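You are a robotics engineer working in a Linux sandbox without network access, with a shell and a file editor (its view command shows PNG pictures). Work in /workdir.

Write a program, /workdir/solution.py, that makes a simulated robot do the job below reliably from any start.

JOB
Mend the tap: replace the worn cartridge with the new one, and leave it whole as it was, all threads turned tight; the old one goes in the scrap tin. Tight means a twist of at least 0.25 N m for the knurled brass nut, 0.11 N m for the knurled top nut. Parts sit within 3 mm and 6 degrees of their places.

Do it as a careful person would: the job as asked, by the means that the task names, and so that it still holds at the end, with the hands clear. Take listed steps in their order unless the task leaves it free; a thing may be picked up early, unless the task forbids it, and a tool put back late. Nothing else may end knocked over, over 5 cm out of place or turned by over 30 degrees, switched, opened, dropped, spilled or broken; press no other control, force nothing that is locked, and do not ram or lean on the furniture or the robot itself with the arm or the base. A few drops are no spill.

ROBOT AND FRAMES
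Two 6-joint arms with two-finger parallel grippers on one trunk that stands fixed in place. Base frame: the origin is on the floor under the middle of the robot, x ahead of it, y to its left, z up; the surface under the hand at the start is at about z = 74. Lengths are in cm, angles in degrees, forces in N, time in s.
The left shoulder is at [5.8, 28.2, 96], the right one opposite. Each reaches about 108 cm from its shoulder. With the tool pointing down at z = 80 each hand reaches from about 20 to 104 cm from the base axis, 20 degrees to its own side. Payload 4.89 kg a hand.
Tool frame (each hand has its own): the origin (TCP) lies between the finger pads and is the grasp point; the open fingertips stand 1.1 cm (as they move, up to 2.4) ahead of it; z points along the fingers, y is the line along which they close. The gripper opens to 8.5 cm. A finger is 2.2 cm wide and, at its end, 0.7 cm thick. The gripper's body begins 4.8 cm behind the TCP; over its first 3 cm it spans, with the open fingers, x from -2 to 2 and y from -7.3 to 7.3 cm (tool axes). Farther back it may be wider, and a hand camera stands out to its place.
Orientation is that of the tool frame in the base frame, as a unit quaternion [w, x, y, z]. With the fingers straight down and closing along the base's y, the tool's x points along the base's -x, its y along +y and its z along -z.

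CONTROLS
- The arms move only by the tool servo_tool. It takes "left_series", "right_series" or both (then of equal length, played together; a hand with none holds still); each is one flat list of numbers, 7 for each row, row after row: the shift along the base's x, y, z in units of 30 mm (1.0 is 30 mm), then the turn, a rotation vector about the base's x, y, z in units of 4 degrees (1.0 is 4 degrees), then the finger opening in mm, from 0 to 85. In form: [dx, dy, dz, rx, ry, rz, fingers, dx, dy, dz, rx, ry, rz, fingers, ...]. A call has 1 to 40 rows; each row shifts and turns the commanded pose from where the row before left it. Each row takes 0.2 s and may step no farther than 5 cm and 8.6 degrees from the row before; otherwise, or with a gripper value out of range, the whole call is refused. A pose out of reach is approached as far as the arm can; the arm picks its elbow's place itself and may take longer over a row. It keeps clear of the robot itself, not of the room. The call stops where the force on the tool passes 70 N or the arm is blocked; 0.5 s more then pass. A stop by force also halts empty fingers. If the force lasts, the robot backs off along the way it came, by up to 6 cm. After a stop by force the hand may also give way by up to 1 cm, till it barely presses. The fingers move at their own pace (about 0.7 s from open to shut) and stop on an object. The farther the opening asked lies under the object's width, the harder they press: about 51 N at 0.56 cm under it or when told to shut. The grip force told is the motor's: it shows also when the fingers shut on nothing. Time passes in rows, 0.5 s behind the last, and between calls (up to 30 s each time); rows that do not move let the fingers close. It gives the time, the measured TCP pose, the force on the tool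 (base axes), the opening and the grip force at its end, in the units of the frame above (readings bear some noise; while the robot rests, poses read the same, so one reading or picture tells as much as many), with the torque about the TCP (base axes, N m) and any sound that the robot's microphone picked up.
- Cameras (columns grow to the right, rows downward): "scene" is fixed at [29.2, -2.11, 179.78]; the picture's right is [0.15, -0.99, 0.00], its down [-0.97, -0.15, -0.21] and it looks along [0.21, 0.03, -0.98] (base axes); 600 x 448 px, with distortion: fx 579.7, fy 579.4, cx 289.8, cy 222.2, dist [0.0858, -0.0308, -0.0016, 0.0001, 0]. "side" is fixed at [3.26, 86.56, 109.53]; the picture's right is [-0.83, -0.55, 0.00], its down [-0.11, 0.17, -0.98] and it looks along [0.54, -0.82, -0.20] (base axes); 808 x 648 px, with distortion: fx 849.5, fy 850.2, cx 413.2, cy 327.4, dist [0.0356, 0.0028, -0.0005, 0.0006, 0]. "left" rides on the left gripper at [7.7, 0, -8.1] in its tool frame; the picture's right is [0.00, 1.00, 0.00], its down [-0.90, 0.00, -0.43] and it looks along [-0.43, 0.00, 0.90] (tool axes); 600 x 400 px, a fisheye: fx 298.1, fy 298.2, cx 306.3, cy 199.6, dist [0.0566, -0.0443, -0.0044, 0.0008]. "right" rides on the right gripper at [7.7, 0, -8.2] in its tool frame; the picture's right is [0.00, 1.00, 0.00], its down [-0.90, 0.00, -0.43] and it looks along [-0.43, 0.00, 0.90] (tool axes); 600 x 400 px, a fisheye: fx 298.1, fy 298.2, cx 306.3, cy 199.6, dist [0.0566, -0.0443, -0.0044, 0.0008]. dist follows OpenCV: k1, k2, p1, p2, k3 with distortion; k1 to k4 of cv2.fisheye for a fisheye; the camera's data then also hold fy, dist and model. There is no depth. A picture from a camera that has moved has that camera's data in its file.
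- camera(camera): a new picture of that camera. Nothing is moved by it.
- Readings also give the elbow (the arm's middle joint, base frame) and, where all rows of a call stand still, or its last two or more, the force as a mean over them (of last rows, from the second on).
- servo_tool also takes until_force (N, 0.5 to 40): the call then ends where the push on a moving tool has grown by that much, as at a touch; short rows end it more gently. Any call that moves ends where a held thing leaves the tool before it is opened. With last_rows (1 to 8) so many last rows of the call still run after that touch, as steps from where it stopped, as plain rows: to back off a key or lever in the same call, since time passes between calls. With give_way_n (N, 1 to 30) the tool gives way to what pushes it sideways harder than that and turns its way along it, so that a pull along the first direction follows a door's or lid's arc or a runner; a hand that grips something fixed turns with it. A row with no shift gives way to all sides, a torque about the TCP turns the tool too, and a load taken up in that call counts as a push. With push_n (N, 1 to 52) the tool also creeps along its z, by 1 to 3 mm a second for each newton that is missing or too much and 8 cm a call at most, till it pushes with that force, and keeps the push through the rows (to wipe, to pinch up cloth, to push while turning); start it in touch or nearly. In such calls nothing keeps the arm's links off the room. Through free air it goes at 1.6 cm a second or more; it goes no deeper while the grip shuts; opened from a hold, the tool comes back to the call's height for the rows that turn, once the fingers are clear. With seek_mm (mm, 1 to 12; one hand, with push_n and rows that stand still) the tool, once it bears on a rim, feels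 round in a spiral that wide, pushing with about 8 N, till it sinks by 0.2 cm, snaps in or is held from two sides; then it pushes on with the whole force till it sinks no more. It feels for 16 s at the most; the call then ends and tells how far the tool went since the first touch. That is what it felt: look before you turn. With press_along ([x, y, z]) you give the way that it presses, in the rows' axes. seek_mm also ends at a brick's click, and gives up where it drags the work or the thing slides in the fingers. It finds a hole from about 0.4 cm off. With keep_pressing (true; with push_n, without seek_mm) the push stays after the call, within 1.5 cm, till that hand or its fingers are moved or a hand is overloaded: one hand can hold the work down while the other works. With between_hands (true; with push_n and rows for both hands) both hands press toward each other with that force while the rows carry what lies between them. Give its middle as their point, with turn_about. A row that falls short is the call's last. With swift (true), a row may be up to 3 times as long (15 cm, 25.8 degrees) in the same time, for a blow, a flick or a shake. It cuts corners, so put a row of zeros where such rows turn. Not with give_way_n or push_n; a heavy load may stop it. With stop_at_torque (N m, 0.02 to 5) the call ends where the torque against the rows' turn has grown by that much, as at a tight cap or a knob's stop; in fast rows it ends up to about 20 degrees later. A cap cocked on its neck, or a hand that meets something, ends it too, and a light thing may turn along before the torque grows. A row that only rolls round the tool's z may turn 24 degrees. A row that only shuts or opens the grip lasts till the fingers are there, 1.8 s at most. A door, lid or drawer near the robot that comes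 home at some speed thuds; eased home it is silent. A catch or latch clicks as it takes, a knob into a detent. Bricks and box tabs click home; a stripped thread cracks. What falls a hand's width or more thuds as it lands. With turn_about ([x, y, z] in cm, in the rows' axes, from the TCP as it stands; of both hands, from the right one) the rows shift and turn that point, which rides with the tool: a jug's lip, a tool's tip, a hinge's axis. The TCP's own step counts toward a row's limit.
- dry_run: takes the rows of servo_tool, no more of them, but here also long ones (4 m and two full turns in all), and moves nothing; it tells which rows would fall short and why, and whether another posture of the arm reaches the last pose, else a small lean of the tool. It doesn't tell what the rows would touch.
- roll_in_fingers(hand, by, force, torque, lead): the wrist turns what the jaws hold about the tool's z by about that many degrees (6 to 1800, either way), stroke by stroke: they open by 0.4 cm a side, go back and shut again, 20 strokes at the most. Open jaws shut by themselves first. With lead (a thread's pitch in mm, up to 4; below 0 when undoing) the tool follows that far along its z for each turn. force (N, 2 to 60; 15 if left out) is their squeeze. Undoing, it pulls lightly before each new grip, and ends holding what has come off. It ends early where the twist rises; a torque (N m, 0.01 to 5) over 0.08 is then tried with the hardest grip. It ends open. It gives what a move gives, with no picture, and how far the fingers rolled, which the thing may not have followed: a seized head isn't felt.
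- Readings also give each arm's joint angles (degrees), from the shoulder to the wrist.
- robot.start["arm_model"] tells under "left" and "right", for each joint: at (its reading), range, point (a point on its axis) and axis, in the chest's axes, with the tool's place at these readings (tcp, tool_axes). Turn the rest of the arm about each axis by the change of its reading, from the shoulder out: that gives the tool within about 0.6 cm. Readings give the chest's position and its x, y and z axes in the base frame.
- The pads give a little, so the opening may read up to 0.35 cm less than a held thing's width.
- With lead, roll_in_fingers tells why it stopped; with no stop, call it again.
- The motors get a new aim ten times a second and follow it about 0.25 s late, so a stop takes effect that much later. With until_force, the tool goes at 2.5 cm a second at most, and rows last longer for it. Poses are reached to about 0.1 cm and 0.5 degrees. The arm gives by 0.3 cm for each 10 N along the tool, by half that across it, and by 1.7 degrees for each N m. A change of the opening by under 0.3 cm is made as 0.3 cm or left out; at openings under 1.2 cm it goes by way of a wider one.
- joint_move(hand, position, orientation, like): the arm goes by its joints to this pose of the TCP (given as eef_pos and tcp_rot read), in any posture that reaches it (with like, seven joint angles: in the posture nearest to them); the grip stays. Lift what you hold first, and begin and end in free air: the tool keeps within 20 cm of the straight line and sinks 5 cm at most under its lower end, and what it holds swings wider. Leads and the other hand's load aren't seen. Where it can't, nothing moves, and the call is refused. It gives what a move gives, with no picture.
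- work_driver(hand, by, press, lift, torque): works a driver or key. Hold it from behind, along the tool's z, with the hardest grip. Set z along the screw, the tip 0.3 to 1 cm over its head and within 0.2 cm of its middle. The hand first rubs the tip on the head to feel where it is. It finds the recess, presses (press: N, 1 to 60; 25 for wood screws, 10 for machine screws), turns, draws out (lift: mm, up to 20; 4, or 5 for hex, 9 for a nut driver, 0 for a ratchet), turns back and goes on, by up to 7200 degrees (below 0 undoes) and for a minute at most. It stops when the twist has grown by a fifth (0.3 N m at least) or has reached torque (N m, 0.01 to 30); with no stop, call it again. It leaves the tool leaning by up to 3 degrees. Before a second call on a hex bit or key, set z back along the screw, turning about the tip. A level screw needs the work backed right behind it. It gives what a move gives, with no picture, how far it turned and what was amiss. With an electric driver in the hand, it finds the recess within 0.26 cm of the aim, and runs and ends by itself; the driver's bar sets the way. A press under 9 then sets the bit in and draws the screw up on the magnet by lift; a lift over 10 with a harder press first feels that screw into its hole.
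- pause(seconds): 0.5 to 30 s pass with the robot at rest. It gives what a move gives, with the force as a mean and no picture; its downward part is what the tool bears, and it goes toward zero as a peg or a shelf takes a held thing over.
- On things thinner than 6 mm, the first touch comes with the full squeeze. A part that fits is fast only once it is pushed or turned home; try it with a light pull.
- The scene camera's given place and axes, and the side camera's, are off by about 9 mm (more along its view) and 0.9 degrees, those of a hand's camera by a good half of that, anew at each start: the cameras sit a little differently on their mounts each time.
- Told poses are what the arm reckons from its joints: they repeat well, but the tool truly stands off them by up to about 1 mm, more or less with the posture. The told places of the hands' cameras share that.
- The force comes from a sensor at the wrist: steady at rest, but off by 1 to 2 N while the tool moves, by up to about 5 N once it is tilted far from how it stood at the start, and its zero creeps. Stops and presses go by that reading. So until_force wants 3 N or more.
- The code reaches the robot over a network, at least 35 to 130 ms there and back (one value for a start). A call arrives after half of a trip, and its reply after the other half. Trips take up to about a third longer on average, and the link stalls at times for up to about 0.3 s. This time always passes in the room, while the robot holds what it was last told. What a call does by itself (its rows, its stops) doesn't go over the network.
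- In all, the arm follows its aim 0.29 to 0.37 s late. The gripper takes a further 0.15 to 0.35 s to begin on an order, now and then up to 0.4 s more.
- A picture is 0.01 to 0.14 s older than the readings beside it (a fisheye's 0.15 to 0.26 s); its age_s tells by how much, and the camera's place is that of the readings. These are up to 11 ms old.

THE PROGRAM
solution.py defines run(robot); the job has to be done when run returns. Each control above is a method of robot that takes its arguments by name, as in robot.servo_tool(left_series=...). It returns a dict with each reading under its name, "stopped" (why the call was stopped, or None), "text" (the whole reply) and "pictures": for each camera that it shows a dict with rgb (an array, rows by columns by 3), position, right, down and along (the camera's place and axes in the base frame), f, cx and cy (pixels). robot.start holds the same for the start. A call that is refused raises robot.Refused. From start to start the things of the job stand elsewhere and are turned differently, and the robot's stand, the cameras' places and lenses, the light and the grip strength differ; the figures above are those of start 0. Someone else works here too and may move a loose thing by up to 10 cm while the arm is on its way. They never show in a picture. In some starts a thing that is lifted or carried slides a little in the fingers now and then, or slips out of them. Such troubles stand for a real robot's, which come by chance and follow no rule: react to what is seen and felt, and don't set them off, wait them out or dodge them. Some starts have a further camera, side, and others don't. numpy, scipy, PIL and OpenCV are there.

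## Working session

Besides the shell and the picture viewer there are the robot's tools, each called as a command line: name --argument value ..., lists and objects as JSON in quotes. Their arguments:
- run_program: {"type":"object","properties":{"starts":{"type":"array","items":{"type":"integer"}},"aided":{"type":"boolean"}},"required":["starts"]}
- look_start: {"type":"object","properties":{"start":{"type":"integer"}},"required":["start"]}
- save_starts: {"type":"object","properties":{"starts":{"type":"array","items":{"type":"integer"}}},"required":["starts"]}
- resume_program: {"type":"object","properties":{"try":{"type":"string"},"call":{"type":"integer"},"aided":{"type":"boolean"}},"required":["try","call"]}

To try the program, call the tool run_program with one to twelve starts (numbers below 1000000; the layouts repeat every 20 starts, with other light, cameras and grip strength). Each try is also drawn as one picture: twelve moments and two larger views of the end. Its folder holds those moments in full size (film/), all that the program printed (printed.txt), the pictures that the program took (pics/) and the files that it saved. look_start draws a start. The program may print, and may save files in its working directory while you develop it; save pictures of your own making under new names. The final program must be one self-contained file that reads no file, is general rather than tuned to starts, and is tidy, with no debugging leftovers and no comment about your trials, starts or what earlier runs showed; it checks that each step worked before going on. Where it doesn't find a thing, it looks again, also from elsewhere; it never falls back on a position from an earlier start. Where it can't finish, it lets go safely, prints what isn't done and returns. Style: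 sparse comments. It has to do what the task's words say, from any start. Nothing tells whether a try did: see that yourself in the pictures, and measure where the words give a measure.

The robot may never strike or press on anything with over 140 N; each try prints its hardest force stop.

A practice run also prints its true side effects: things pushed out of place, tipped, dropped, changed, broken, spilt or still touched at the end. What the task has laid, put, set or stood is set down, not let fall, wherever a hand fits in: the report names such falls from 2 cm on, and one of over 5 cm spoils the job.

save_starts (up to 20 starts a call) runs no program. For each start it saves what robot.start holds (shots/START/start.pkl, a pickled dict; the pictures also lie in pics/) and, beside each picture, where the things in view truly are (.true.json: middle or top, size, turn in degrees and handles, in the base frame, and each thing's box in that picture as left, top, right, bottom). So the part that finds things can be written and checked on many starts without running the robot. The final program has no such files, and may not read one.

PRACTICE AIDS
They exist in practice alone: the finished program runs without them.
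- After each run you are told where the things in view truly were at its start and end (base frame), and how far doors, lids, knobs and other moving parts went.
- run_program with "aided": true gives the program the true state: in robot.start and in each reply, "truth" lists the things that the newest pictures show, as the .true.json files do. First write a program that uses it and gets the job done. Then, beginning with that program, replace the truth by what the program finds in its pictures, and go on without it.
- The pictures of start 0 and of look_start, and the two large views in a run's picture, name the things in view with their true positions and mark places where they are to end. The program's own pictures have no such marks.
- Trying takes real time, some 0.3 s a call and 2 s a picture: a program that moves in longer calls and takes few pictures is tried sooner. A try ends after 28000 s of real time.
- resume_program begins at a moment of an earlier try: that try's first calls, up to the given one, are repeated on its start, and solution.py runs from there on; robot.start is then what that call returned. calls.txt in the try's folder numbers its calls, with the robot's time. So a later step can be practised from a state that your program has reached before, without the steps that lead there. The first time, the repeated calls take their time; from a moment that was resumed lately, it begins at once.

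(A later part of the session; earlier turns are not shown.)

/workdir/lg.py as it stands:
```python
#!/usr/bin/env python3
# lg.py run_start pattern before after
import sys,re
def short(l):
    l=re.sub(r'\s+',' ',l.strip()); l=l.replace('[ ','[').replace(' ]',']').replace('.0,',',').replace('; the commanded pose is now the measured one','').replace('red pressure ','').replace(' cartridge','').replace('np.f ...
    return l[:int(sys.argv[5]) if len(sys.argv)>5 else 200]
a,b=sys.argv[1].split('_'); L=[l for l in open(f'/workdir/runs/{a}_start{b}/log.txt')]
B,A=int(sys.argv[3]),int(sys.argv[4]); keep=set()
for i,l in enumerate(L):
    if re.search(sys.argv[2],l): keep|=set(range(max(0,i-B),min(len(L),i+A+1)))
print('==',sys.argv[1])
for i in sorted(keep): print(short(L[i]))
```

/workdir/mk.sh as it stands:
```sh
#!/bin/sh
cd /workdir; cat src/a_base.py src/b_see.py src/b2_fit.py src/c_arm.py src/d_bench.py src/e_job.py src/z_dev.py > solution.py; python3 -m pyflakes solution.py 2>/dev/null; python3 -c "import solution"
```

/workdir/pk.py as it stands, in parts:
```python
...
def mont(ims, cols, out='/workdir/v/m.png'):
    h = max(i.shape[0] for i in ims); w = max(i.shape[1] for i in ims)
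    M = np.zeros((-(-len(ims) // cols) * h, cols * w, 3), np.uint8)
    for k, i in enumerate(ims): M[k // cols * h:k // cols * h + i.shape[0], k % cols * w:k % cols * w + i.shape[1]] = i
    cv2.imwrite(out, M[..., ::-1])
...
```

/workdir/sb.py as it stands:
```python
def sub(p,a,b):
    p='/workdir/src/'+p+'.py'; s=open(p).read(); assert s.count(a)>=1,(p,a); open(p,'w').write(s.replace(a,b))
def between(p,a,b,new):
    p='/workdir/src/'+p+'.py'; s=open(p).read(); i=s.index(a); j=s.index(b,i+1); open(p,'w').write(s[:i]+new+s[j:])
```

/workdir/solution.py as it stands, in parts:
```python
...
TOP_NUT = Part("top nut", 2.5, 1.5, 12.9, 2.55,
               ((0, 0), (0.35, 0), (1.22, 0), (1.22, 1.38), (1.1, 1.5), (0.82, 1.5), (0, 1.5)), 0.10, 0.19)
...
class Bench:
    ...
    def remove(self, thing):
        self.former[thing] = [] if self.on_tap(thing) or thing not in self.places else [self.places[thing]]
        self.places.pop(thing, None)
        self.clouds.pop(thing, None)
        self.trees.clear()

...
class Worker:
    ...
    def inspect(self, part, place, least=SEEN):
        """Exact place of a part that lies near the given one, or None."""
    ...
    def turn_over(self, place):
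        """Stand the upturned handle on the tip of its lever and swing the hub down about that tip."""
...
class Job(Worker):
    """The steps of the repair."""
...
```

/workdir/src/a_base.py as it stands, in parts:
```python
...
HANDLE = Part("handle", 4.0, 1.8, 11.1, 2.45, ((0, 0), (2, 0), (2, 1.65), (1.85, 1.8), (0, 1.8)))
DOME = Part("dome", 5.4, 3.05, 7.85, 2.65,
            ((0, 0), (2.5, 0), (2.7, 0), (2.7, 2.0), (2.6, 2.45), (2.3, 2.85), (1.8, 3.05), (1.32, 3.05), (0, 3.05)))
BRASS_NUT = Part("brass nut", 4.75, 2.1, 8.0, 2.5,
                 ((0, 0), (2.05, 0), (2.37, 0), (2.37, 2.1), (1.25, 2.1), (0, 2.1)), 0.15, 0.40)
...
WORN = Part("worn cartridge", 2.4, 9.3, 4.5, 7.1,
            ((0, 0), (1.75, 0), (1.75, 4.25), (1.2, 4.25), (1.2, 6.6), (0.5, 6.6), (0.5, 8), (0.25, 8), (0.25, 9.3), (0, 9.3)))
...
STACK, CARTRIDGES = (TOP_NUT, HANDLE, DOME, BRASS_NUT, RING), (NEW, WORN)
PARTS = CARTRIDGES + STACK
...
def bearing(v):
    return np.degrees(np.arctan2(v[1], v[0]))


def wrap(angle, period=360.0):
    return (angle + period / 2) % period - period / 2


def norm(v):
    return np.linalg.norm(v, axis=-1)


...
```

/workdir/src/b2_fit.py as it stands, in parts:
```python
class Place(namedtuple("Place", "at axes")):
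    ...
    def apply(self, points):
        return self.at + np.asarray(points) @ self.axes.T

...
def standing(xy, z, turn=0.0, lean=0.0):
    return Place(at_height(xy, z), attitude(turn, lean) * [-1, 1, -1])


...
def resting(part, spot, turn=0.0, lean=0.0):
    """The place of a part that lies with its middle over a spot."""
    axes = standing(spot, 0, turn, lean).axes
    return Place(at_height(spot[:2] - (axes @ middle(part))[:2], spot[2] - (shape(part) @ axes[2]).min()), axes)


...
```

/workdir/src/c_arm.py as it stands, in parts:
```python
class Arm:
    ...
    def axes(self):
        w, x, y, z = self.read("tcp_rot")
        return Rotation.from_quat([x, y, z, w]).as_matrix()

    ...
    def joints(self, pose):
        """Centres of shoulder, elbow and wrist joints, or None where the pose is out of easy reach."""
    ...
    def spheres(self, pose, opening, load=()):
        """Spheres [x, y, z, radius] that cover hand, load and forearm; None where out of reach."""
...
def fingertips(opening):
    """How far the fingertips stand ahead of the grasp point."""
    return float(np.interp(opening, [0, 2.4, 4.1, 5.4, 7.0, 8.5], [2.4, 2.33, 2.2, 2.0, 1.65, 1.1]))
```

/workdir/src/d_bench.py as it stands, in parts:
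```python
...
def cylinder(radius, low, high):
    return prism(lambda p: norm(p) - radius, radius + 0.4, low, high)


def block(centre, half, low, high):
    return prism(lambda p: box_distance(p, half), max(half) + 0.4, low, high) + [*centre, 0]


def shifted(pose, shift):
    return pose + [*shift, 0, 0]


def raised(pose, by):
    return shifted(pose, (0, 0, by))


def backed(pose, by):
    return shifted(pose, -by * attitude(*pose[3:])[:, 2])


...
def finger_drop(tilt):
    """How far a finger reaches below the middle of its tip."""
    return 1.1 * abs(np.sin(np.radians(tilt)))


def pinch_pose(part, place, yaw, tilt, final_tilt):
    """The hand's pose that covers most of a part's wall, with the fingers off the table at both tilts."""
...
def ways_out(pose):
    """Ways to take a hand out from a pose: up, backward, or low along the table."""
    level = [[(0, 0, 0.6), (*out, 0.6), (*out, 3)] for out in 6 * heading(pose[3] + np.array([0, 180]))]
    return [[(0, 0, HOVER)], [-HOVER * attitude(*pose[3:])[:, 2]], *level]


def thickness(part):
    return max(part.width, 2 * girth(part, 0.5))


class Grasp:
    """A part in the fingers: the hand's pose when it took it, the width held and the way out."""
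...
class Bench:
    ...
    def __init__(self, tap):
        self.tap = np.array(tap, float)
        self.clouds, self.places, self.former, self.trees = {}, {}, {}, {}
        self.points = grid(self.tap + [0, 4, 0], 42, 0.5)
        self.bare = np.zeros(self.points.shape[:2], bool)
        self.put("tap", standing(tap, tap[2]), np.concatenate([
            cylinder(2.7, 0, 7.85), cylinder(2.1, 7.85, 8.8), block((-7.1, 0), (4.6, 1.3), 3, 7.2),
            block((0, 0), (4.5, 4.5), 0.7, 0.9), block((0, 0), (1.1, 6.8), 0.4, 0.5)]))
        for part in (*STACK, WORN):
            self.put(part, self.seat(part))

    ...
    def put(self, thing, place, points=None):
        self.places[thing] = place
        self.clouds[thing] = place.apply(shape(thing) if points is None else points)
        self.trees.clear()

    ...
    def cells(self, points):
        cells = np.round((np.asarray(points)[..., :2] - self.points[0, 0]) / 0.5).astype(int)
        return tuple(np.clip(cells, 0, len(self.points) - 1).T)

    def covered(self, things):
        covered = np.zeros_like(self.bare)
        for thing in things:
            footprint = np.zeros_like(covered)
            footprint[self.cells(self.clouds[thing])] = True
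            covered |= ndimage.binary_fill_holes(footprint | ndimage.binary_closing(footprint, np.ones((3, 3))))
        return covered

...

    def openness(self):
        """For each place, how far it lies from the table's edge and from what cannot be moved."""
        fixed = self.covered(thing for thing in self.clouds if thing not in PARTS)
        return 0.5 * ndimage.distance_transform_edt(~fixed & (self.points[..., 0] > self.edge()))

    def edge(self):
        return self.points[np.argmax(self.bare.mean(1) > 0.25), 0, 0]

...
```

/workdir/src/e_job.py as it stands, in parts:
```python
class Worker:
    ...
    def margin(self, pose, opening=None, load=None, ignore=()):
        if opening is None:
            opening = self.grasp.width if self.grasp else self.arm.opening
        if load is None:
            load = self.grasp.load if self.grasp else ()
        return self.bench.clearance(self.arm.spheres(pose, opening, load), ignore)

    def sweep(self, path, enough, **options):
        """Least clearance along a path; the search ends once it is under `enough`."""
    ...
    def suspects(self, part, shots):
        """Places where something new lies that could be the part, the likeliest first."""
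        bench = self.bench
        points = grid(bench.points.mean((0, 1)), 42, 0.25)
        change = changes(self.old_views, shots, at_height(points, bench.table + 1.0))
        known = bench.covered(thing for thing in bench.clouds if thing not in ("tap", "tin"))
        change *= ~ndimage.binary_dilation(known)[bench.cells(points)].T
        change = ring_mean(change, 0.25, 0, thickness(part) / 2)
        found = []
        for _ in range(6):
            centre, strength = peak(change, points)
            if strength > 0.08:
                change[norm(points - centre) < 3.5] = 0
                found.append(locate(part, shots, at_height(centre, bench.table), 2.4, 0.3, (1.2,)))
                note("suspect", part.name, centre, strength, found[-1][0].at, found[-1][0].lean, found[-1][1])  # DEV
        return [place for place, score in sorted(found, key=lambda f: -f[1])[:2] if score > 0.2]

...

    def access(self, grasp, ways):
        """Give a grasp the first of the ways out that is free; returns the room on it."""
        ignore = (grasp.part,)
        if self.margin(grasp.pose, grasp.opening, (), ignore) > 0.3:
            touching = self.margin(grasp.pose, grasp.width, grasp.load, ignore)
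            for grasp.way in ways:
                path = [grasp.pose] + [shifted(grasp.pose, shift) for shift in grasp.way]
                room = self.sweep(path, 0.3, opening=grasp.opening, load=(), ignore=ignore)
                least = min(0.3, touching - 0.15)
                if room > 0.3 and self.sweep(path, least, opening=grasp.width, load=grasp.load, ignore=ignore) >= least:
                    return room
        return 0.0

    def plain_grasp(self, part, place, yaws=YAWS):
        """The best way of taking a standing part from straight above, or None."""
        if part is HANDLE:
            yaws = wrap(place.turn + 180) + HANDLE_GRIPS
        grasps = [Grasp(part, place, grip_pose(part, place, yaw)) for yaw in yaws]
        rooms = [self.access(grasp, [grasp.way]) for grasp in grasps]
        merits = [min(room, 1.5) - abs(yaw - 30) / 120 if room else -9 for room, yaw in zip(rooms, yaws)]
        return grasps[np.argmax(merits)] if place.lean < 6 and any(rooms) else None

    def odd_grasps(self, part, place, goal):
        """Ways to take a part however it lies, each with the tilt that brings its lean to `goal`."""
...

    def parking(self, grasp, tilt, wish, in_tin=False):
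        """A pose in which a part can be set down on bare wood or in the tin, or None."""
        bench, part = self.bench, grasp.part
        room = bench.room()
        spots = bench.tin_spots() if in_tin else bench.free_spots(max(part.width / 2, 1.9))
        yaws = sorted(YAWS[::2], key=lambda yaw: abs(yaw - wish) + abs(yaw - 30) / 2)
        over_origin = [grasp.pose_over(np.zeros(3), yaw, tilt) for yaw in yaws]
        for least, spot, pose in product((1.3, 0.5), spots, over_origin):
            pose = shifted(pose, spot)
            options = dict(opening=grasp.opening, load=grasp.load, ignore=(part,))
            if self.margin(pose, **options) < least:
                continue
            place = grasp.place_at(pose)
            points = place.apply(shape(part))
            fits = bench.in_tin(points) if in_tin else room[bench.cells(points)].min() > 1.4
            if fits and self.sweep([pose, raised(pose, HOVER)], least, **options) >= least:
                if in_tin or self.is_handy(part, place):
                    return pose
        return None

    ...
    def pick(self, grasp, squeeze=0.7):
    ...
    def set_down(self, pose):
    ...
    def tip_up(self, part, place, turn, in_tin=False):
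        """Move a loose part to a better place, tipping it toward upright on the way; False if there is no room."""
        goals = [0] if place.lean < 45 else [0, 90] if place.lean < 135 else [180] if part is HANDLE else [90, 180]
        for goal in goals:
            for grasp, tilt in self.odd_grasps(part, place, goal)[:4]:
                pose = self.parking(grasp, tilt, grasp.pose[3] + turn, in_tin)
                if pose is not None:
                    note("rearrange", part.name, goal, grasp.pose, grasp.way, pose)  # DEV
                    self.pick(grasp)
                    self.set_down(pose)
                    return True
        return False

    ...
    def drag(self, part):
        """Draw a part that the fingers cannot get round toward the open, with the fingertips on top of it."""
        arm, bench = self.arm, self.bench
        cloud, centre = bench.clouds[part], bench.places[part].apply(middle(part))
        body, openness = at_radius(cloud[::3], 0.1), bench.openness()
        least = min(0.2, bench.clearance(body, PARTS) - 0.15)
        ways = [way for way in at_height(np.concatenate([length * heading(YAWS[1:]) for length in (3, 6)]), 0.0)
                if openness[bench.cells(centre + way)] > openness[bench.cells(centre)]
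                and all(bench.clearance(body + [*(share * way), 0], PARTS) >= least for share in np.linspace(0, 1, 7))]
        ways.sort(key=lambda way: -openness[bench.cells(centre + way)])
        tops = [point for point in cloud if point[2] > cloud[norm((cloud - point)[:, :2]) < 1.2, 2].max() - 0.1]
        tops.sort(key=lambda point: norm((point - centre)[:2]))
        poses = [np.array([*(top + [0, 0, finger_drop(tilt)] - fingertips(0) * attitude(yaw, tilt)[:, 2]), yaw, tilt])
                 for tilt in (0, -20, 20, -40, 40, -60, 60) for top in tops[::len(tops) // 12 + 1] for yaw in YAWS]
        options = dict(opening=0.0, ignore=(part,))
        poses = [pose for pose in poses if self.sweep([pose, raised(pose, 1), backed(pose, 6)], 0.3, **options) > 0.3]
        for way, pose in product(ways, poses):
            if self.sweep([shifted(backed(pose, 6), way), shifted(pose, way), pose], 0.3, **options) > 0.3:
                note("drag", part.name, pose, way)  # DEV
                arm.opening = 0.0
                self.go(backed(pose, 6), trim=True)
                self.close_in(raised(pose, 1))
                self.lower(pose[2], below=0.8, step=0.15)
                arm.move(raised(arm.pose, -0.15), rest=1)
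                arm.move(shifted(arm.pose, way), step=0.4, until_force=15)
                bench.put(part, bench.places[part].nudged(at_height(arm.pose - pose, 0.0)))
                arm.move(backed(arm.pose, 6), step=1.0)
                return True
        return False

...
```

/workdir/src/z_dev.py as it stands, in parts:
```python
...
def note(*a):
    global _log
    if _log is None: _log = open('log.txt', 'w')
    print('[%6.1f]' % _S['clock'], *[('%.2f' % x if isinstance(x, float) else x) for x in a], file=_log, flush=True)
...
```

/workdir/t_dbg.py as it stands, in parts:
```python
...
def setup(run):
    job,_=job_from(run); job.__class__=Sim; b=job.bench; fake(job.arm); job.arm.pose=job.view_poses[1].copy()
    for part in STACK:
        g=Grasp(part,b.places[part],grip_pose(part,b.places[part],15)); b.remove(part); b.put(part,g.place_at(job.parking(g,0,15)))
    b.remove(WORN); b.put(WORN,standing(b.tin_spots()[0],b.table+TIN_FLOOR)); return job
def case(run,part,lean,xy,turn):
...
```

View /workdir/v/m.png

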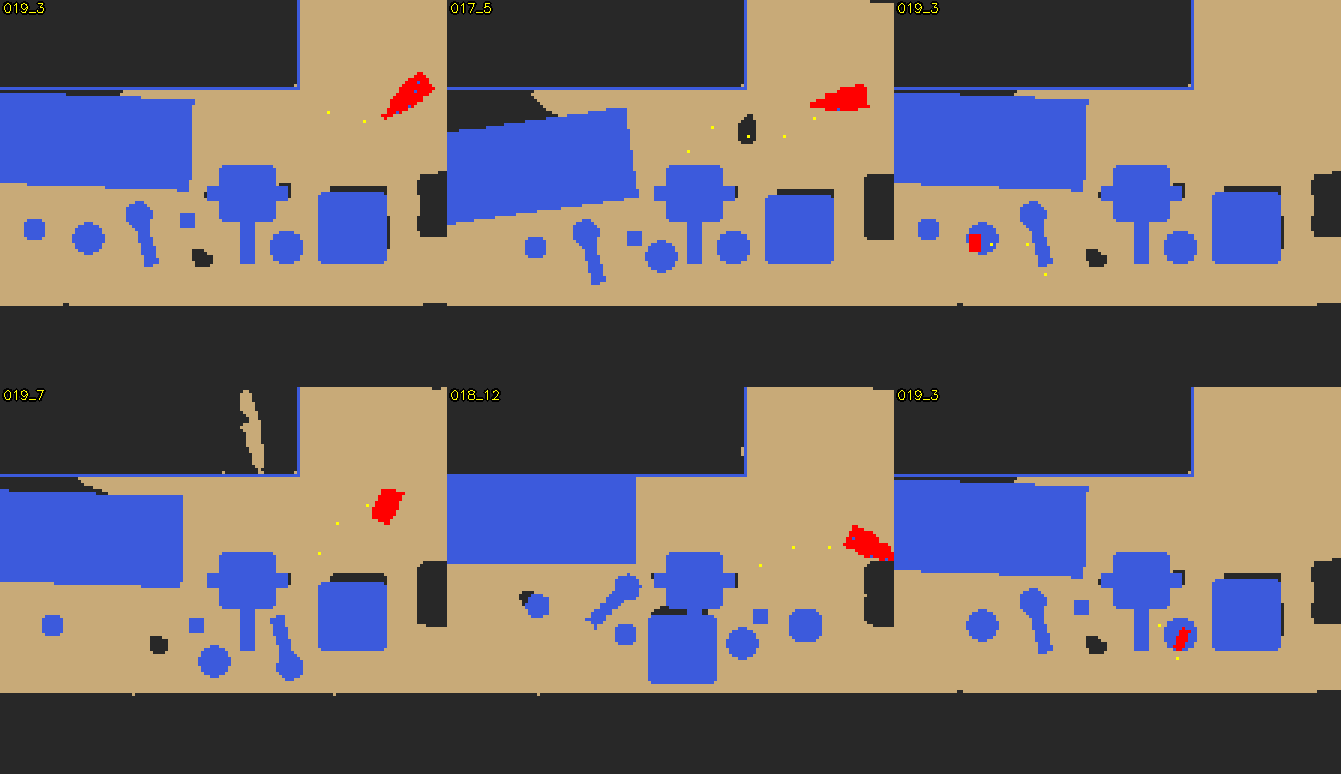

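```bash
cd /workdir && python3 - <<'E'
from sb import *
between('d_bench','    def openness(','    def edge(','''    def openness(self, part, shoulder):
        """For each place, how far it lies from other things, the table's edge and the limit of reach."""
        usable = (self.points[..., 0] > self.edge()) & (norm(self.points - shoulder[:2]) < 93)
        fixed, every = (0.5 * ndimage.distance_transform_edt(usable & ~self.covered(set(self.clouds) - set(ignore)))
                        for ignore in (PARTS, [part]))
        return np.minimum(fixed, 9) + np.minimum(every, 6)

''')
sub('e_job','bench.openness()','bench.openness(part, arm.base)')
E
./mk.sh; (timeout 570 python3 t_plan.py 0 8 > v/p0.txt 2>&1 &) ; timeout 570 python3 t_plan.py 1 8 > v/p1.txt 2>&1; sleep 15; cat v/p0.txt v/p1.txt | wc -l; cat v/p0.txt v/p1.txt | grep -c " ok "; cat v/p0.txt v/p1.txt | grep -v " ok " | sed "s/the hand cannot get at.* \([0-9]*s\)/NO \1/; s/'//g" | grep -v "\[\] NO"
```

```text
152
112
017_0 dome lean 90 [8.4 0.4] -1 [drag] NO 4s
018_2 brass nut lean 90 [7.6 0.7] -93 [drag] NO 2s
018_4 handle lean 0 [ 7.5 10.8] 12 [drag, drag, drag] NO 5s
018_13 new cartridge lean 90 [12.6  2.6] -81 [drag, drag] NO 5s
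018_13 brass nut lean 90 [11.7  1.4] 79 [drag] NO 2s
018_13 worn cartridge lean 90 [4.9 8.3] 102 [drag, drag, drag] NO 4s
018_15 worn cartridge lean 90 [ 6.8 -3.6] -109 [drag, drag, drag] NO 16s
018_1 pressure ring lean 90 [6.8 2.3] 62 [drag] NO 2s
018_1 worn cartridge lean 90 [8.  6.1] -121 [drag, drag, drag, drag] NO 12s
018_1 worn cartridge lean 90 [ 6. 11.] 16 [drag] NO 1s
017_5 new cartridge lean 90 [7.  1.2] -80 [drag] NO 4s
019_7 worn cartridge lean 90 [7.6 3.7] 120 [drag] NO 3s
019_7 worn cartridge lean 90 [6.1 9.1] -22 [drag] NO 2s
017_9 worn cartridge lean 90 [ 6.9 -1. ] -77 [drag, drag, drag] NO 6s
018_12 handle lean 180 [10.8  8.9] -179 [drag, drag] NO 4s
018_14 handle lean 0 [4.2 8.8] -167 [drag] NO 3s
019_16 worn cartridge lean 90 [8.6 5.1] 108 [drag, drag, drag, drag, drag, drag] loop 21s
```

```bash
cd /workdir && python3 - <<'E'
from sb import *
between('d_bench','    def openness(','    def edge(','''    def openness(self, part, shoulder):
        """For each place, how much room a hand would have there to take a part."""
        on_table = self.points[..., 0] > self.edge()
        tall = 0.5 * ndimage.distance_transform_edt(~self.covered({"tap", "leaflet", "wall"} & set(self.clouds)))
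        low = 0.5 * ndimage.distance_transform_edt(on_table & ~self.covered(set(self.clouds) - {part}))
        return 1.5 * np.minimum(tall, 12) + np.minimum(low, 6) - np.maximum(norm(self.points - shoulder[:2]) - 84, 0)

''')
between('d_bench','        self.put("tap"','        for part in (*STACK','''        foot = standing(tap, tap[2])
        self.put("tap", foot, np.vstack([cylinder(2.7, 0, 7.85), cylinder(2.1, 7.85, 8.8), block((-7.1, 0), (4.6, 1.3), 3, 7.2)]))
        self.put("plate", foot, np.vstack([block((0, 0), (4.5, 4.5), 0.7, 0.9), block((0, 0), (1.1, 6.8), 0.4, 0.5)]))
''')
sub('e_job','if thing not in ("tap", "tin"))','if thing not in ("tap", "plate", "tin"))')
sub('e_job','for length in (3, 6)]','for length in (2.5, 5, 8)]')
sub('e_job','for share in np.linspace(0, 1, 7))]','for share in np.linspace(0, 1, 9))]')
E
./mk.sh; (timeout 570 python3 t_plan.py 0 8 > v/p0.txt 2>&1 &) ; timeout 570 python3 t_plan.py 1 8 > v/p1.txt 2>&1; sleep 15; cat v/p0.txt v/p1.txt | wc -l; cat v/p0.txt v/p1.txt | grep -c " ok "; cat v/p0.txt v/p1.txt | grep -v " ok " | sed "s/the hand cannot get at.* \([0-9]*s\)/NO \1/; s/'//g"
```

```text
152
119
017_0 brass nut lean 0 [ 3.3 11.7] 83 [] NO 1s
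017_0 handle lean 180 [13.6 12.1] 122 [] NO 1s
017_0 dome lean 0 [14.3 11.9] -49 [] NO 1s
017_0 dome lean 90 [8.4 0.4] -1 [drag] NO 5s
018_2 brass nut lean 90 [7.6 0.7] -93 [drag] NO 2s
018_2 handle lean 0 [ 3.2 11.9] 46 [] NO 1s
018_2 brass nut lean 180 [6.6 7.3] 180 [drag] NO 2s
018_2 handle lean 180 [12.4  1.2] -46 [drag] NO 2s
018_13 new cartridge lean 90 [12.6  2.6] -81 [drag] NO 3s
018_13 worn cartridge lean 90 [4.9 8.3] 102 [drag, drag] NO 5s
018_15 worn cartridge lean 90 [ 6.8 -3.6] -109 [drag, drag] NO 11s
018_15 top nut lean 0 [ 5.2 21.5] -175 [] NO 0s
018_15 handle lean 0 [ 1.4 15.4] -168 [drag, drag] NO 4s
019_19 handle lean 180 [ 4.4 14.5] 107 [drag, rearrange180] there is no free way for the hand 4s
019_19 pressure ring lean 90 [ 1.7 25.9] 7 [] NO 0s
018_1 handle lean 180 [ 2.  19.1] -136 [] NO 1s
018_1 brass nut lean 90 [ 2.3 11. ] 142 [] NO 1s
018_1 worn cartridge lean 90 [8.  6.1] -121 [drag, drag, drag, drag, drag, rearrange0, set down] loop 18s
018_1 worn cartridge lean 90 [ 6. 11.] 16 [drag, drag] NO 3s
017_5 brass nut lean 180 [ 5.7 11.9] -34 [] NO 1s
017_5 worn cartridge lean 90 [  1.8 -14.5] 87 [drag] NO 5s
017_5 new cartridge lean 90 [7.  1.2] -80 [drag, drag] NO 5s
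017_5 handle lean 180 [ 6.  16.1] 153 [] NO 1s
019_7 worn cartridge lean 90 [-5.8 -8.2] -151 [] NO 3s
019_7 dome lean 90 [  4.3 -12. ] -116 [drag] NO 2s
019_7 worn cartridge lean 90 [7.6 3.7] 120 [drag] NO 3s
017_9 top nut lean 90 [ 9.  11.4] 100 [] NO 1s
018_12 handle lean 180 [10.8  8.9] -179 [drag, drag, drag, drag, drag, rearrange180, set down] loop 7s
018_14 handle lean 0 [4.2 8.8] -167 [drag] NO 3s
019_16 worn cartridge lean 90 [8.6 5.1] 108 [drag, drag, drag, drag] NO 17s
019_16 worn cartridge lean 90 [ 1.8 14.9] -69 [] NO 1s
019_16 worn cartridge lean 90 [ 4.8 15.5] 71 [] NO 1s
019_16 top nut lean 90 [ 0.6 11.1] -60 [] NO 0s
```

```bash
cd /workdir && cat > t_x.py <<'E'
from t_dbg import *
pk.mont([case('017_0',DOME,90,(8.4,0.4),-1),case('018_2',BRASS_NUT,90,(7.6,0.7),-93),case('018_15',WORN,90,(6.8,-3.6),-109),case('019_7',DOME,90,(4.3,-12),-116),case('017_5',WORN,90,(1.8,-14.5),87),case('019_7',WORN,90,(-5.8,-8.2),-151)],3)
E
python3 t_x.py | sed 's/array//g'
```

```text
the hand cannot get at the dome
017_0 dome [58.  3. 74.] [([8., 0.]), ([10., -1.])] [0, 0, 0]
the hand cannot get at the brass nut
018_2 brass nut [83.  8. 74.] [([8., 1.]), ([10.,  2.])] [0, 0, 0]
the hand cannot get at the worn cartridge
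018_15 worn cartridge [78.  8. 74.] [([ 7., -4.]), ([  5., -11.]), ([  3., -16.])] [0, 0, 0]
the hand cannot get at the dome
019_7 dome [83.  8. 74.] [([  4., -12.]), ([  6., -14.])] [0, 0, 0]
the hand cannot get at the worn cartridge
017_5 worn cartridge [83.  8. 74.] [([  2., -14.]), ([  4., -14.])] [0, 0, 0]
the hand cannot get at the worn cartridge
019_7 worn cartridge [83.  8. 74.] [([-6., -8.])] [0, 0, 0]
```

View /workdir/v/m.png

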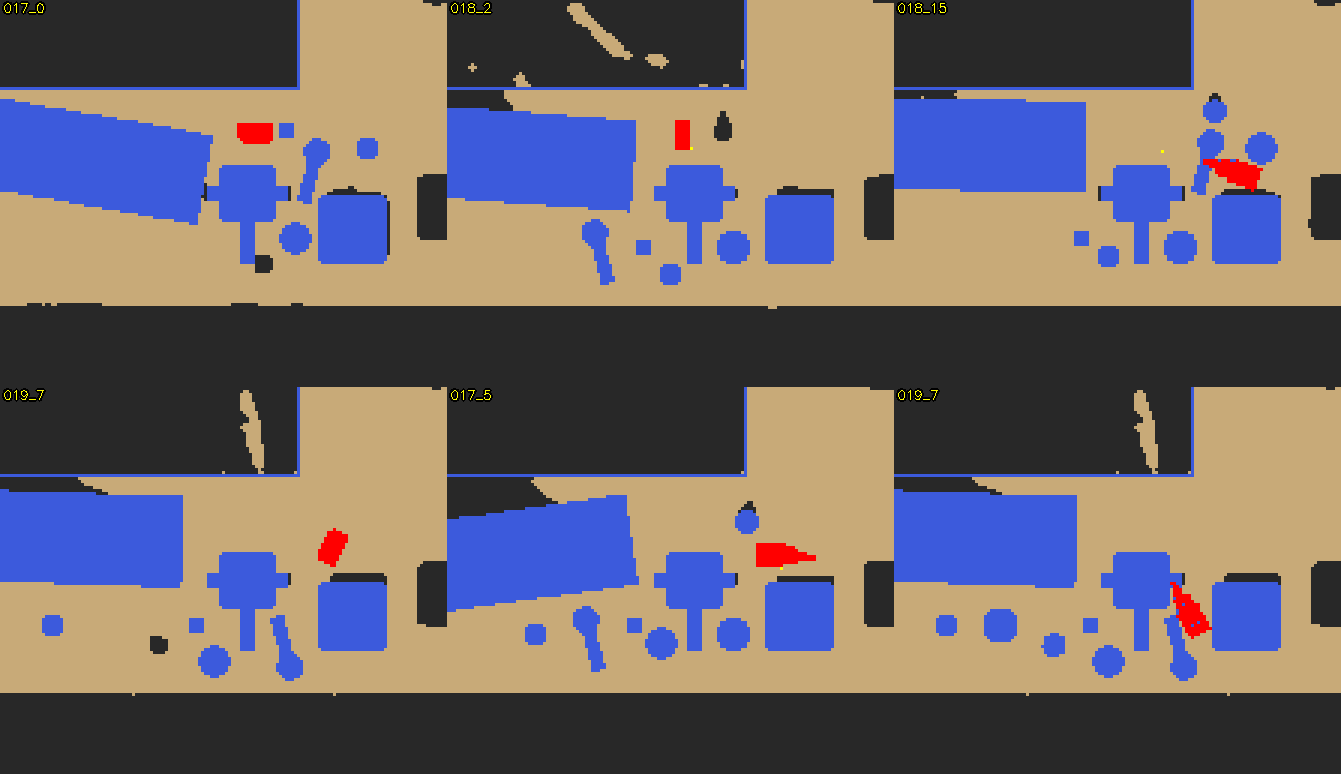

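```bash
cd /workdir && python3 - <<'E'
from sb import *
between('e_job','    def access(','    def plain_grasp','''    def access(self, grasp, ways):
        """Give a grasp the first of the ways out that is free; returns the room on it."""
        ignore = (grasp.part,)
        least = min(0.3, self.margin(grasp.pose, grasp.width, grasp.load, ignore) - 0.15)
        for grasp.opening in (grasp.width + 1.8, grasp.width + 0.9):
            for grasp.way in ways if self.margin(grasp.pose, grasp.opening, (), ignore) > 0.3 else ():
                path = [grasp.pose] + [shifted(grasp.pose, shift) for shift in grasp.way]
                room = self.sweep(path, 0.3, opening=grasp.opening, load=(), ignore=ignore)
                if room > 0.3 and self.sweep(path, least, opening=grasp.width, load=grasp.load, ignore=ignore) >= least:
                    return room
        return 0.0

''')
sub('e_job','''    def parking(self''','''    def spare_grasps(self, part, place):
        """Ways to move a part just as it lies: by the neck, by the lever, or by its two faces."""
        lying, tilts = 45 < place.lean < 135, range(-45, 46, 15)
        if lying and part in CARTRIDGES:
            point, width, yaw, tilts = place.apply([0, 0, 5.5]), part.width, bearing(place.axes[:, 2]), [0]
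        elif lying and part is not DOME:
            point, width, yaw = place.apply([0, 0, part.height / 2]) + [0, 0, 0.5], part.height, bearing(place.axes[:, 2]) + 90
        elif part is HANDLE:
            point, width, yaw = place.apply([5, 0, 0.9]), 1.76, place.turn
        else:
            return []
        poses = [backed(np.array([*(point + [0, 0, finger_drop(tilt) - 0.6]), wrap(yaw + turn), tilt]), fingertips(width))
                 for tilt in sorted(tilts, key=abs) for turn in (0, 180)]
        grasps = [Grasp(part, place, pose, width) for pose in poses]
        return [(grasp, grasp.pose[4]) for grasp in grasps if self.access(grasp, ways_out(grasp.pose))]

    def parking(self''')
between('e_job','        for goal in goals:','        return False','''        for goal in [*goals, None]:
            for grasp, tilt in (self.spare_grasps(part, place) if goal is None else self.odd_grasps(part, place, goal))[:4]:
                pose = self.parking(grasp, tilt, grasp.pose[3] + turn, in_tin)
                if pose is not None:
                    note("rearrange", part.name, goal, grasp.pose, grasp.way, pose)  # DEV
                    self.pick(grasp)
                    self.set_down(pose)
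                    return True
''')
sub('e_job','''                if openness[bench.cells(centre + way)] > openness[bench.cells(centre)]
                and all(''','''                if all(''')
E
./mk.sh; (timeout 570 python3 t_plan.py 0 8 > v/p0.txt 2>&1 &) ; timeout 570 python3 t_plan.py 1 8 > v/p1.txt 2>&1; sleep 15; cat v/p0.txt v/p1.txt | wc -l; cat v/p0.txt v/p1.txt | grep -c " ok "; cat v/p0.txt v/p1.txt | grep -v " ok " | sed "s/the hand cannot get at.* \([0-9]*s\)/NO \1/; s/'//g" | grep -v "\[\] NO"; cat v/p0.txt v/p1.txt | grep -c None
```

```text
152
127
018_2 brass nut lean 90 [7.6 0.7] -93 [drag, drag, drag, drag, drag, drag] loop 9s
018_2 brass nut lean 180 [6.6 7.3] 180 [drag, drag] there is no free way for the hand 5s
018_13 new cartridge lean 90 [12.6  2.6] -81 [drag, drag, drag, drag, drag, drag] loop 11s
018_15 handle lean 0 [ 1.4 15.4] -168 [drag, drag, drag, drag] there is no free way for the hand 8s
019_19 handle lean 180 [ 4.4 14.5] 107 [drag, rearrange180] there is no free way for the hand 4s
018_1 worn cartridge lean 90 [ 6. 11.] 16 [drag, drag, drag, drag, drag, drag] loop 5s
017_5 worn cartridge lean 90 [  1.8 -14.5] 87 [drag, drag, drag, drag, drag, drag] loop 13s
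017_5 new cartridge lean 90 [7.  1.2] -80 [drag, drag, drag, drag, drag, drag] loop 11s
019_7 dome lean 90 [  4.3 -12. ] -116 [drag, drag, drag, drag, drag, drag] loop 9s
019_7 worn cartridge lean 90 [7.6 3.7] 120 [drag, drag, drag, drag, drag, drag] loop 11s
017_9 top nut lean 90 [ 9.  11.4] 100 [drag] NO 1s
018_12 handle lean 180 [10.8  8.9] -179 [drag, drag, drag, drag, rearrangeNone, set down, flip, swung] loop 6s
018_14 handle lean 0 [4.2 8.8] -167 [drag, drag, drag, drag, drag, drag] loop 9s
15
```

```bash
cd /workdir && cat > t_x.py <<'E'
from t_dbg import *
from scipy.spatial import cKDTree
for run,part,xy,turn in (('019_7',DOME,(6,-14),-116),('017_5',WORN,(4,-14),87)):
    job=setup(run); b=job.bench; pl=resting(part,b.tap+[*xy,0],turn,90); b.put(part,pl); print(job.arm.side,job.arm.base)
    for yaw in (turn,wrap(turn+180)):
        for tilt in (-45,0,45):
            p=pinch_pose(part,pl,yaw,tilt,tilt); s=job.arm.spheres(p,thickness(part)+0.9)
            if s is None: print(yaw,tilt,'reach'); continue
            d={getattr(k,'name',k):(cKDTree(c).query(s[:,:3])[0]-s[:,3]) for k,c in b.clouds.items() if k is not part}; k=min(d,key=lambda k:d[k].min())
            print(yaw,tilt,p,k,d[k].min().round(2),d[k].argmin(),s[d[k].argmin()], job.arm.joints(raised(p,6.5)) is not None)
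E
python3 t_x.py
```

```text
left [ 6.01 42.01 95.99]
-116 -45 reach
-116 0 reach
-116 45 reach
64.0 -45 reach
64.0 0 reach
64.0 45 reach
left [ 5.99 42.   95.99]
87 -45 [ 87.13  -3.57  76.56  87.   -45.  ] tap -1.61 32 [85.61  5.65 81.86  2.4 ] True
87 0 reach
87 45 reach
-93.0 -45 reach
-93.0 0 reach
-93.0 45 [ 87.13  -3.57  76.56 -93.    45.  ] new cartridge -1.39 10 [92.21  0.56 80.94  1.8 ] True
```

```bash
cd /workdir && cat > src/z_scen.py <<'E'
def _steps(self):
    def drag(part): self.bench.put(part, self.inspect(part, self.bench.places[part]) or self.bench.places[part]); note('drag ok', self.drag(part))
    def invert(part):
        note('invert ok', self.turn_over(self.inspect(part, self.bench.places[part]))); self.bench.remove(part)
    return [("survey", self.survey), ("a", self.take_off, TOP_NUT), ("b", self.take_off, HANDLE), ("drag top", drag, TOP_NUT), ("drag handle", drag, HANDLE),
            ("invert", invert, HANDLE), ("fit handle", self.put_on, HANDLE)]
Job.steps = _steps
E
./mk.sh; cat src/z_scen.py >> solution.py; python3 -c "import solution"
```

```text
(no output)
```

run_program --starts '[0,9,13]' --aided true

```text
start 0: the program ran to its end; ended at 439 s after 231 calls; force stops 0; side effects: none; picture: runs/022_start0/film.png
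truly, at the start (base frame, cm): new cartridge middle [46.3, 0.2, 78.6], turned 37.0 degrees; chrome handle middle [54.8, 3.0, 86.0], turned -90.0 degrees; chrome dome middle [58.0, 3.0, 83.3], turned -90.0 degrees; knurled top nut middle [58.0, 3.0, 87.7], turned -90.0 degrees; scrap tin top [52.0, -14.5, 74.4], turned -90.0 degrees; wall lamp plug middle [74.8, 36.2, 112.2], turned -90.0 degrees; leaflet middle [63.9, 31.2, 88.3], turned -100.0 degrees; wall lamp cord middle [74.5, 29.5, 134.3]; teal mailer left inner wall middle [55.6, -28.2, 74.1], turned to 0.0 degrees (shut 90.0, open 0.0); teal mailer left wall top middle [55.6, -31.4, 74.1], turned to 0.0 degrees (shut 90.0, open 0.0); teal mailer left outer wall middle [55.6, -34.7, 74.1], turned to -0.0 degrees (shut 90.0, open 0.0); teal mailer left front ear middle [47.1, -35.5, 74.1], turned to -0.0 degrees (shut 90.0, open 0.0); scrap tin middle [52.0, -14.5, 75.4], turned -90.0 degrees; teal mailer left back ear middle [64.1, -35.5, 74.1], turned to 0.0 degrees (shut 90.0, open 0.0); teal mailer middle [55.6, -47.0, 74.1], turned -90.0 degrees; teal mailer front wall middle [47.0, -47.0, 74.1], turned to 0.0 degrees (shut 90.0, open 0.0)
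truly, at the end (base frame, cm): new cartridge middle [46.3, 0.2, 78.6], turned 37.0 degrees; chrome handle middle [54.7, 3.0, 85.8], turned -90.0 degrees; chrome dome middle [58.0, 3.0, 83.3], turned -90.0 degrees; knurled top nut middle [67.0, -10.0, 74.8], turned -85.0 degrees; worn cartridge middle [57.9, 3.0, 83.1], turned -90.0 degrees; scrap tin top [52.0, -14.5, 74.4], turned -90.0 degrees; scrap tin middle [52.0, -14.5, 75.4], turned -90.0 degrees; leaflet middle [63.9, 31.2, 88.3], turned -100.0 degrees; teal mailer left inner wall middle [55.6, -28.2, 74.1], turned to 0.0 degrees (shut 90.0, open 0.0); teal mailer left wall top middle [55.6, -31.4, 74.1], turned to 0.0 degrees (shut 90.0, open 0.0); teal mailer left outer wall middle [55.6, -34.7, 74.1], turned to -0.0 degrees (shut 90.0, open 0.0); wall lamp plug middle [74.8, 36.2, 112.2], turned -90.0 degrees; teal mailer left back ear middle [64.1, -35.5, 74.1], turned to 0.0 degrees (shut 90.0, open 0.0); teal mailer left front ear middle [47.1, -35.5, 74.1], turned to -0.0 degrees (shut 90.0, open 0.0)
truly, parts that move: teal mailer left inner wall turns from 90 (shut) to 0 (open) degrees: 0 at the start, 0 to 0 on the way, 0 at the end; teal mailer left wall top turns from 90 (shut) to 0 (open) degrees: 0 at the start, 0 to 0 on the way, 0 at the end; teal mailer left outer wall turns from 90 (shut) to 0 (open) degrees: -0 at the start, -0 to -0 on the way, -0 at the end; teal mailer left front ear turns from 90 (shut) to 0 (open) degrees: -0 at the start, -0 to -0 on the way, -0 at the end; teal mailer left back ear turns from 90 (shut) to 0 (open) degrees: 0 at the start, 0 to 0 on the way, 0 at the end; teal mailer front wall turns from 90 (shut) to 0 (open) degrees: 0 at the start, 0 to 0 on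 the way, 0 at the end; teal mailer left lid wing turns from 90 (shut) to 0 (open) degrees: 0 at the start, 0 to 0 on the way, 0 at the end; teal mailer lid turns from 90 (shut) to 0 (open) degrees: -0 at the start, -0 to -0 on the way, -0 at the end
The tap is mended.

start 9: the program ran to its end; ended at 371 s after 209 calls; force stops 0; side effects: none; picture: runs/022_start9/film.png
truly, at the start (base frame, cm): new cartridge middle [76.1, 15.1, 78.6], turned 72.0 degrees; chrome handle middle [79.8, 8.0, 86.0], turned -90.0 degrees; chrome dome middle [83.0, 8.0, 83.3], turned -90.0 degrees; knurled top nut middle [83.0, 8.0, 87.7], turned -90.0 degrees; scrap tin top [77.0, -9.5, 74.4], turned -90.0 degrees; leaflet middle [90.5, 39.0, 88.3], turned -92.0 degrees; wall lamp plug middle [99.8, 41.2, 112.2], turned -90.0 degrees; teal mailer left front ear middle [72.1, -30.5, 74.1], turned to -0.0 degrees (shut 90.0, open 0.0)
truly, at the end (base frame, cm): new cartridge middle [76.1, 15.1, 78.6], turned 72.0 degrees; chrome handle middle [79.7, 8.0, 85.8], turned -90.0 degrees; chrome dome middle [83.0, 8.0, 83.3], turned -90.0 degrees; knurled top nut middle [69.3, -2.0, 74.8], turned -118.0 degrees; worn cartridge middle [82.9, 8.0, 83.1], turned -90.0 degrees; scrap tin top [77.0, -9.5, 74.4], turned -90.0 degrees; scrap tin middle [77.0, -9.5, 75.4], turned -90.0 degrees; leaflet middle [90.5, 39.0, 88.3], turned -92.0 degrees; teal mailer left inner wall middle [80.6, -23.2, 74.1], turned to 0.0 degrees (shut 90.0, open 0.0); teal mailer left wall top middle [80.6, -26.4, 74.1], turned to 0.0 degrees (shut 90.0, open 0.0); teal mailer left outer wall middle [80.6, -29.7, 74.1], turned to -0.0 degrees (shut 90.0, open 0.0); wall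 lamp plug middle [99.8, 41.2, 112.2], turned -90.0 degrees; teal mailer left back ear middle [89.1, -30.5, 74.1], turned to 0.0 degrees (shut 90.0, open 0.0); teal mailer left front ear middle [72.1, -30.5, 74.1], turned to -0.0 degrees (shut 90.0, open 0.0)
truly, parts that move: teal mailer left front ear turns from 90 (shut) to 0 (open) degrees: -0 at the start, -0 to -0 on the way, -0 at the end; teal mailer left inner wall turns from 90 (shut) to 0 (open) degrees: 0 at the start, 0 to 0 on the way, 0 at the end; teal mailer left wall top turns from 90 (shut) to 0 (open) degrees: 0 at the start, 0 to 0 on the way, 0 at the end; teal mailer left outer wall turns from 90 (shut) to 0 (open) degrees: -0 at the start, -0 to -0 on the way, -0 at the end; teal mailer left back ear turns from 90 (shut) to 0 (open) degrees: 0 at the start, 0 to 0 on the way, 0 at the end; teal mailer left lid wing turns from 90 (shut) to 0 (open) degrees: 0 at the start, 0 to 0 on the way, 0 at the end; teal mailer front wall turns from 90 (shut) to 0 (open) degrees: 0 at the start, 0 to 0 on the way, 0 at the end; teal mailer back wall turns from 90 (shut) to 0 (open) degrees: -0 at the start, -0 to -0 on the way, -0 at the end
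The tap is mended.

start 13: the program ran to its end; ended at 368 s after 206 calls; force stops 0; side effects: none; picture: runs/022_start13/film.png
truly, at the start (base frame, cm): new cartridge middle [87.7, 15.3, 78.6], turned -57.0 degrees; chrome handle middle [74.7, 13.0, 86.0], turned -90.0 degrees; chrome dome middle [78.0, 13.0, 83.3], turned -90.0 degrees; knurled top nut middle [78.0, 13.0, 87.7], turned -90.0 degrees; scrap tin top [72.0, -4.5, 74.4], turned -90.0 degrees; leaflet middle [82.6, 43.6, 88.3], turned -83.0 degrees; teal mailer left front ear middle [67.1, -25.5, 74.1], turned to -0.0 degrees (shut 90.0, open 0.0); scrap tin middle [72.0, -4.5, 75.4], turned -90.0 degrees; teal mailer left inner wall middle [75.6, -18.2, 74.1], turned to 0.0 degrees (shut 90.0, open 0.0); teal mailer left wall top middle [75.6, -21.4, 74.1], turned to 0.0 degrees (shut 90.0, open 0.0)
truly, at the end (base frame, cm): new cartridge middle [87.7, 15.3, 78.6], turned -57.0 degrees; chrome handle middle [74.7, 13.0, 85.8], turned -90.0 degrees; chrome dome middle [78.0, 13.0, 83.3], turned -90.0 degrees; knurled top nut middle [65.3, 28.3, 74.8], turned -150.0 degrees; worn cartridge middle [77.9, 13.0, 83.1], turned -90.0 degrees; scrap tin top [72.0, -4.5, 74.4], turned -90.0 degrees; scrap tin middle [72.0, -4.5, 75.4], turned -90.0 degrees; leaflet middle [82.6, 43.6, 88.3], turned -83.0 degrees; teal mailer left inner wall middle [75.6, -18.2, 74.1], turned to 0.0 degrees (shut 90.0, open 0.0); teal mailer left wall top middle [75.6, -21.4, 74.1], turned to 0.0 degrees (shut 90.0, open 0.0); teal mailer left outer wall middle [75.6, -24.7, 74.1], turned to -0.0 degrees (shut 90.0, open 0.0); wall lamp plug middle [94.7, 46.2, 112.2], turned -90.0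 degrees; teal mailer left back ear middle [84.1, -25.5, 74.1], turned to 0.0 degrees (shut 90.0, open 0.0); teal mailer left front ear middle [67.1, -25.5, 74.1], turned to -0.0 degrees (shut 90.0, open 0.0)
truly, parts that move: teal mailer left front ear turns from 90 (shut) to 0 (open) degrees: -0 at the start, -0 to -0 on the way, -0 at the end; teal mailer left inner wall turns from 90 (shut) to 0 (open) degrees: 0 at the start, 0 to 0 on the way, 0 at the end; teal mailer left wall top turns from 90 (shut) to 0 (open) degrees: 0 at the start, 0 to 0 on the way, 0 at the end; teal mailer left outer wall turns from 90 (shut) to 0 (open) degrees: -0 at the start, -0 to -0 on the way, -0 at the end; teal mailer left back ear turns from 90 (shut) to 0 (open) degrees: 0 at the start, 0 to 0 on the way, 0 at the end; teal mailer left lid wing turns from 90 (shut) to 0 (open) degrees: 0 at the start, 0 to 0 on the way, 0 at the end; teal mailer back wall turns from 90 (shut) to 0 (open) degrees: -0 at the start, -0 to -0 on the way, -0 at the end; teal mailer lid turns from 90 (shut) to 0 (open) degrees: -0 at the start, -0 to -0 on the way, -0 at the end
The tap is mended.
```

```bash
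cd /workdir && for s in 0 9 13; do python3 lg.py 022_$s '\] (drag|flip|swung|invert|SETBACK|inspect|rearrange)|swung|pic.*(handle\(|top nut\()' 0 0 170 | sed 's/ [a-z ]*(6[0-9. ,-]*)//' | grep -v "overview.*dome" | sed -n '1p;6,40p'; done | cut -c1-175
```

```text
== 022_0
[199.5] pic 024_carried_handle [62.46 -5.62 79.88 119.84 -0.04]
[210.6] pic 025_overview [44.52 19.03 112.07 -0.12 4.93]
[231.1] inspect top nut [68.52 -3.59 73.96] (([68.55, -3.57, 73.94]), ([-0.04, -0.02, 1.]), (-0.13393522478103842)) 0.56
[231.1] drag top nut [68.82 -3.29 77.86 -105. 0.] [-4. -6.93 0.]
[256.6] drag ok True
[261.0] pic 032_overview [44.53 19.01 112.01 -0.01 5.16]
[283.0] inspect top nut [65.56 -8.82 73.96] (([65.4 , -8.85, 73.92]), ([0.02, -0.02, 1.]), (0.7126780309539037)) 0.54
[302.3] inspect handle [62.52 -8.09 73.96] (([62.5 , -5.56, 73.96]), ([0. , -0.01, 1.]), (-88.19865506860897)) 0.47
[302.3] drag handle [62.56 -7.42 78.16 -135. 0.] [2.07 -7.73 0.]
[333.1] drag ok True
[337.6] pic 043_overview [44.52 18.91 112.01 0.1 4.93] top nut(67, -10, 74.8, -85, 0)
[359.1] inspect top nut [67.12 -10.08 73.96] (([67. , -10.08, 73.92]), ([0.02, -0.02, 1.]), (-1.01512475046649)) 0.55
[377.8] inspect handle [64.65 -15.8 73.96] (([64.49, -13.28, 73.97]), ([0.01, -0.02, 1.]), (-88.09010566618079)) 0.50
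[377.8] invert ok False
[410.2] inspect handle [64.65 -15.8 73.96] (([64.47, -13.27, 73.95]), ([0.01, -0.02, 1.]), (-88.04776765956395)) 0.50
[425.7] pic 062_gripped_handle [64.43 -13.3 76.41 64.01 0.04]
[431.5] pic 063_slide [57.99 2.89 92.14 -27.66 -0.05] handle(54.7, 2.9, 90.6, -90, 0)
[438.5] pic 064_after_handle [58. 2.87 92.09 -27.66 -0.05] handle(54.7, 3, 85.8, -90, 4)
== 022_9
[173.8] pic 023_gripped_handle [82.97 7.94 87.65 15.06 -0.24] handle(79.7, 7.9, 85.9, -90, 4)
[180.8] pic 024_carried_handle [77.83 24.64 80.04 30.02 -0.09] handle(74.7, 23.8, 78.3, -75, 4)
[190.6] pic 025_overview [68.48 24.85 111.99 -0.01 5.16] handle(74.8, 23.8, 74.9, -75, 0)
[208.5] inspect top nut [76.94 -0.02 74.11] (([76.94, -0.03, 74.09]), ([-0.03, -0.02, 1.]), (1.4332247618924678)) 0.56
[208.5] drag top nut [76.91 -0.05 78.01 -180. 0.] [-7.73 -2.07 0.]
[236.7] drag ok True
[242.4] pic 032_overview [68.42 24.82 111.91 0.22 4.93]
[261.9] inspect handle [75.44 23.98 74.11] (([78.01, 24.66, 74.07]), ([-0.02, -0.01, 1.]), (-164.95791267887338)) 0.50
[261.9] drag handle [76.2 24.17 78.31 -150. 0.] [-4.83 1.29 0.]
[291.7] drag ok True
[296.6] pic 039_overview [68.54 24.88 112. -0.11 4.93] handle(70.1, 25.1, 74.9, -75, 0)
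[316.0] inspect handle [70.75 25.3 74.11] (([73.29, 25.99, 74.05]), ([-0.02, -0.01, 1.]), (-164.72111858735764)) 0.51
[316.0] invert ok False
[342.1] inspect handle [70.75 25.3 74.11] (([73.29, 25.97, 74.06]), ([-0.02, -0.01, 1.]), (-164.82633350644218)) 0.51
[363.9] pic 055_slide [82.94 8. 92.34 14.93 0.03] handle(79.7, 8, 90.6, -89, 0)
[370.6] pic 056_after_handle [82.93 7.99 92.28 14.93 0.03] handle(79.7, 8, 85.8, -90, 4)
== 022_13
[170.6] pic 023_gripped_handle [77.95 13.05 87.47 15.06 0.11] handle(74.7, 13, 85.9, -90, 3)
[178.1] pic 024_carried_handle [86.36 1.1 79.95 -90. -0.08] handle(87.2, 4.2, 78.3, 165, 3)
[189.0] pic 025_overview [64.58 28.96 112.11 -0.1 5.04] handle(87.2, 4.1, 74.9, 165, 0)
[208.3] inspect top nut [70.5 23.05 74.] (([70.55, 23.16, 73.98]), ([-0.02, -0.01, 1.]), (-0.4360939452705806)) 0.61
[208.3] drag top nut [70.54 23.15 77.9 -165. 0.] [-5.66 5.66 0.]
[236.1] drag ok True
[241.4] pic 032_overview [64.74 28.94 111.9 0.01 4.93]
[260.7] inspect handle [87. 3.55 74.] (([86.34, 0.98, 73.95]), ([-0.01, 0.03, 1.]), (74.91036095369203)) 0.52
[260.7] drag handle [86.81 2.79 78.2 -135. 0.] [-3.54 -3.54 0.]
[286.8] drag ok True
[291.3] pic 039_overview [64.61 29.04 112.07 -0.35 4.82] handle(83.7, 0.6, 74.9, 165, 0)
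[311.1] inspect handle [83.45 -0.12 74.] (([82.85, -2.58, 73.96]), ([-0.01, 0.02, 1.]), (75.04873076129498)) 0.51
[311.1] invert ok False
[337.7] inspect handle [83.45 -0.12 74.] (([82.9 , -2.57, 73.92]), ([-0.06, 0.03, 1.]), (74.58855511176272)) 0.47
[361.6] pic 055_slide [77.97 13.04 92.21 28.24 0.03] handle(74.8, 13.1, 90.7, -90, 0)
[368.2] pic 056_after_handle [78.03 13.02 92.2 28.24 0.14] handle(74.7, 13, 85.8, -90, 4)
```

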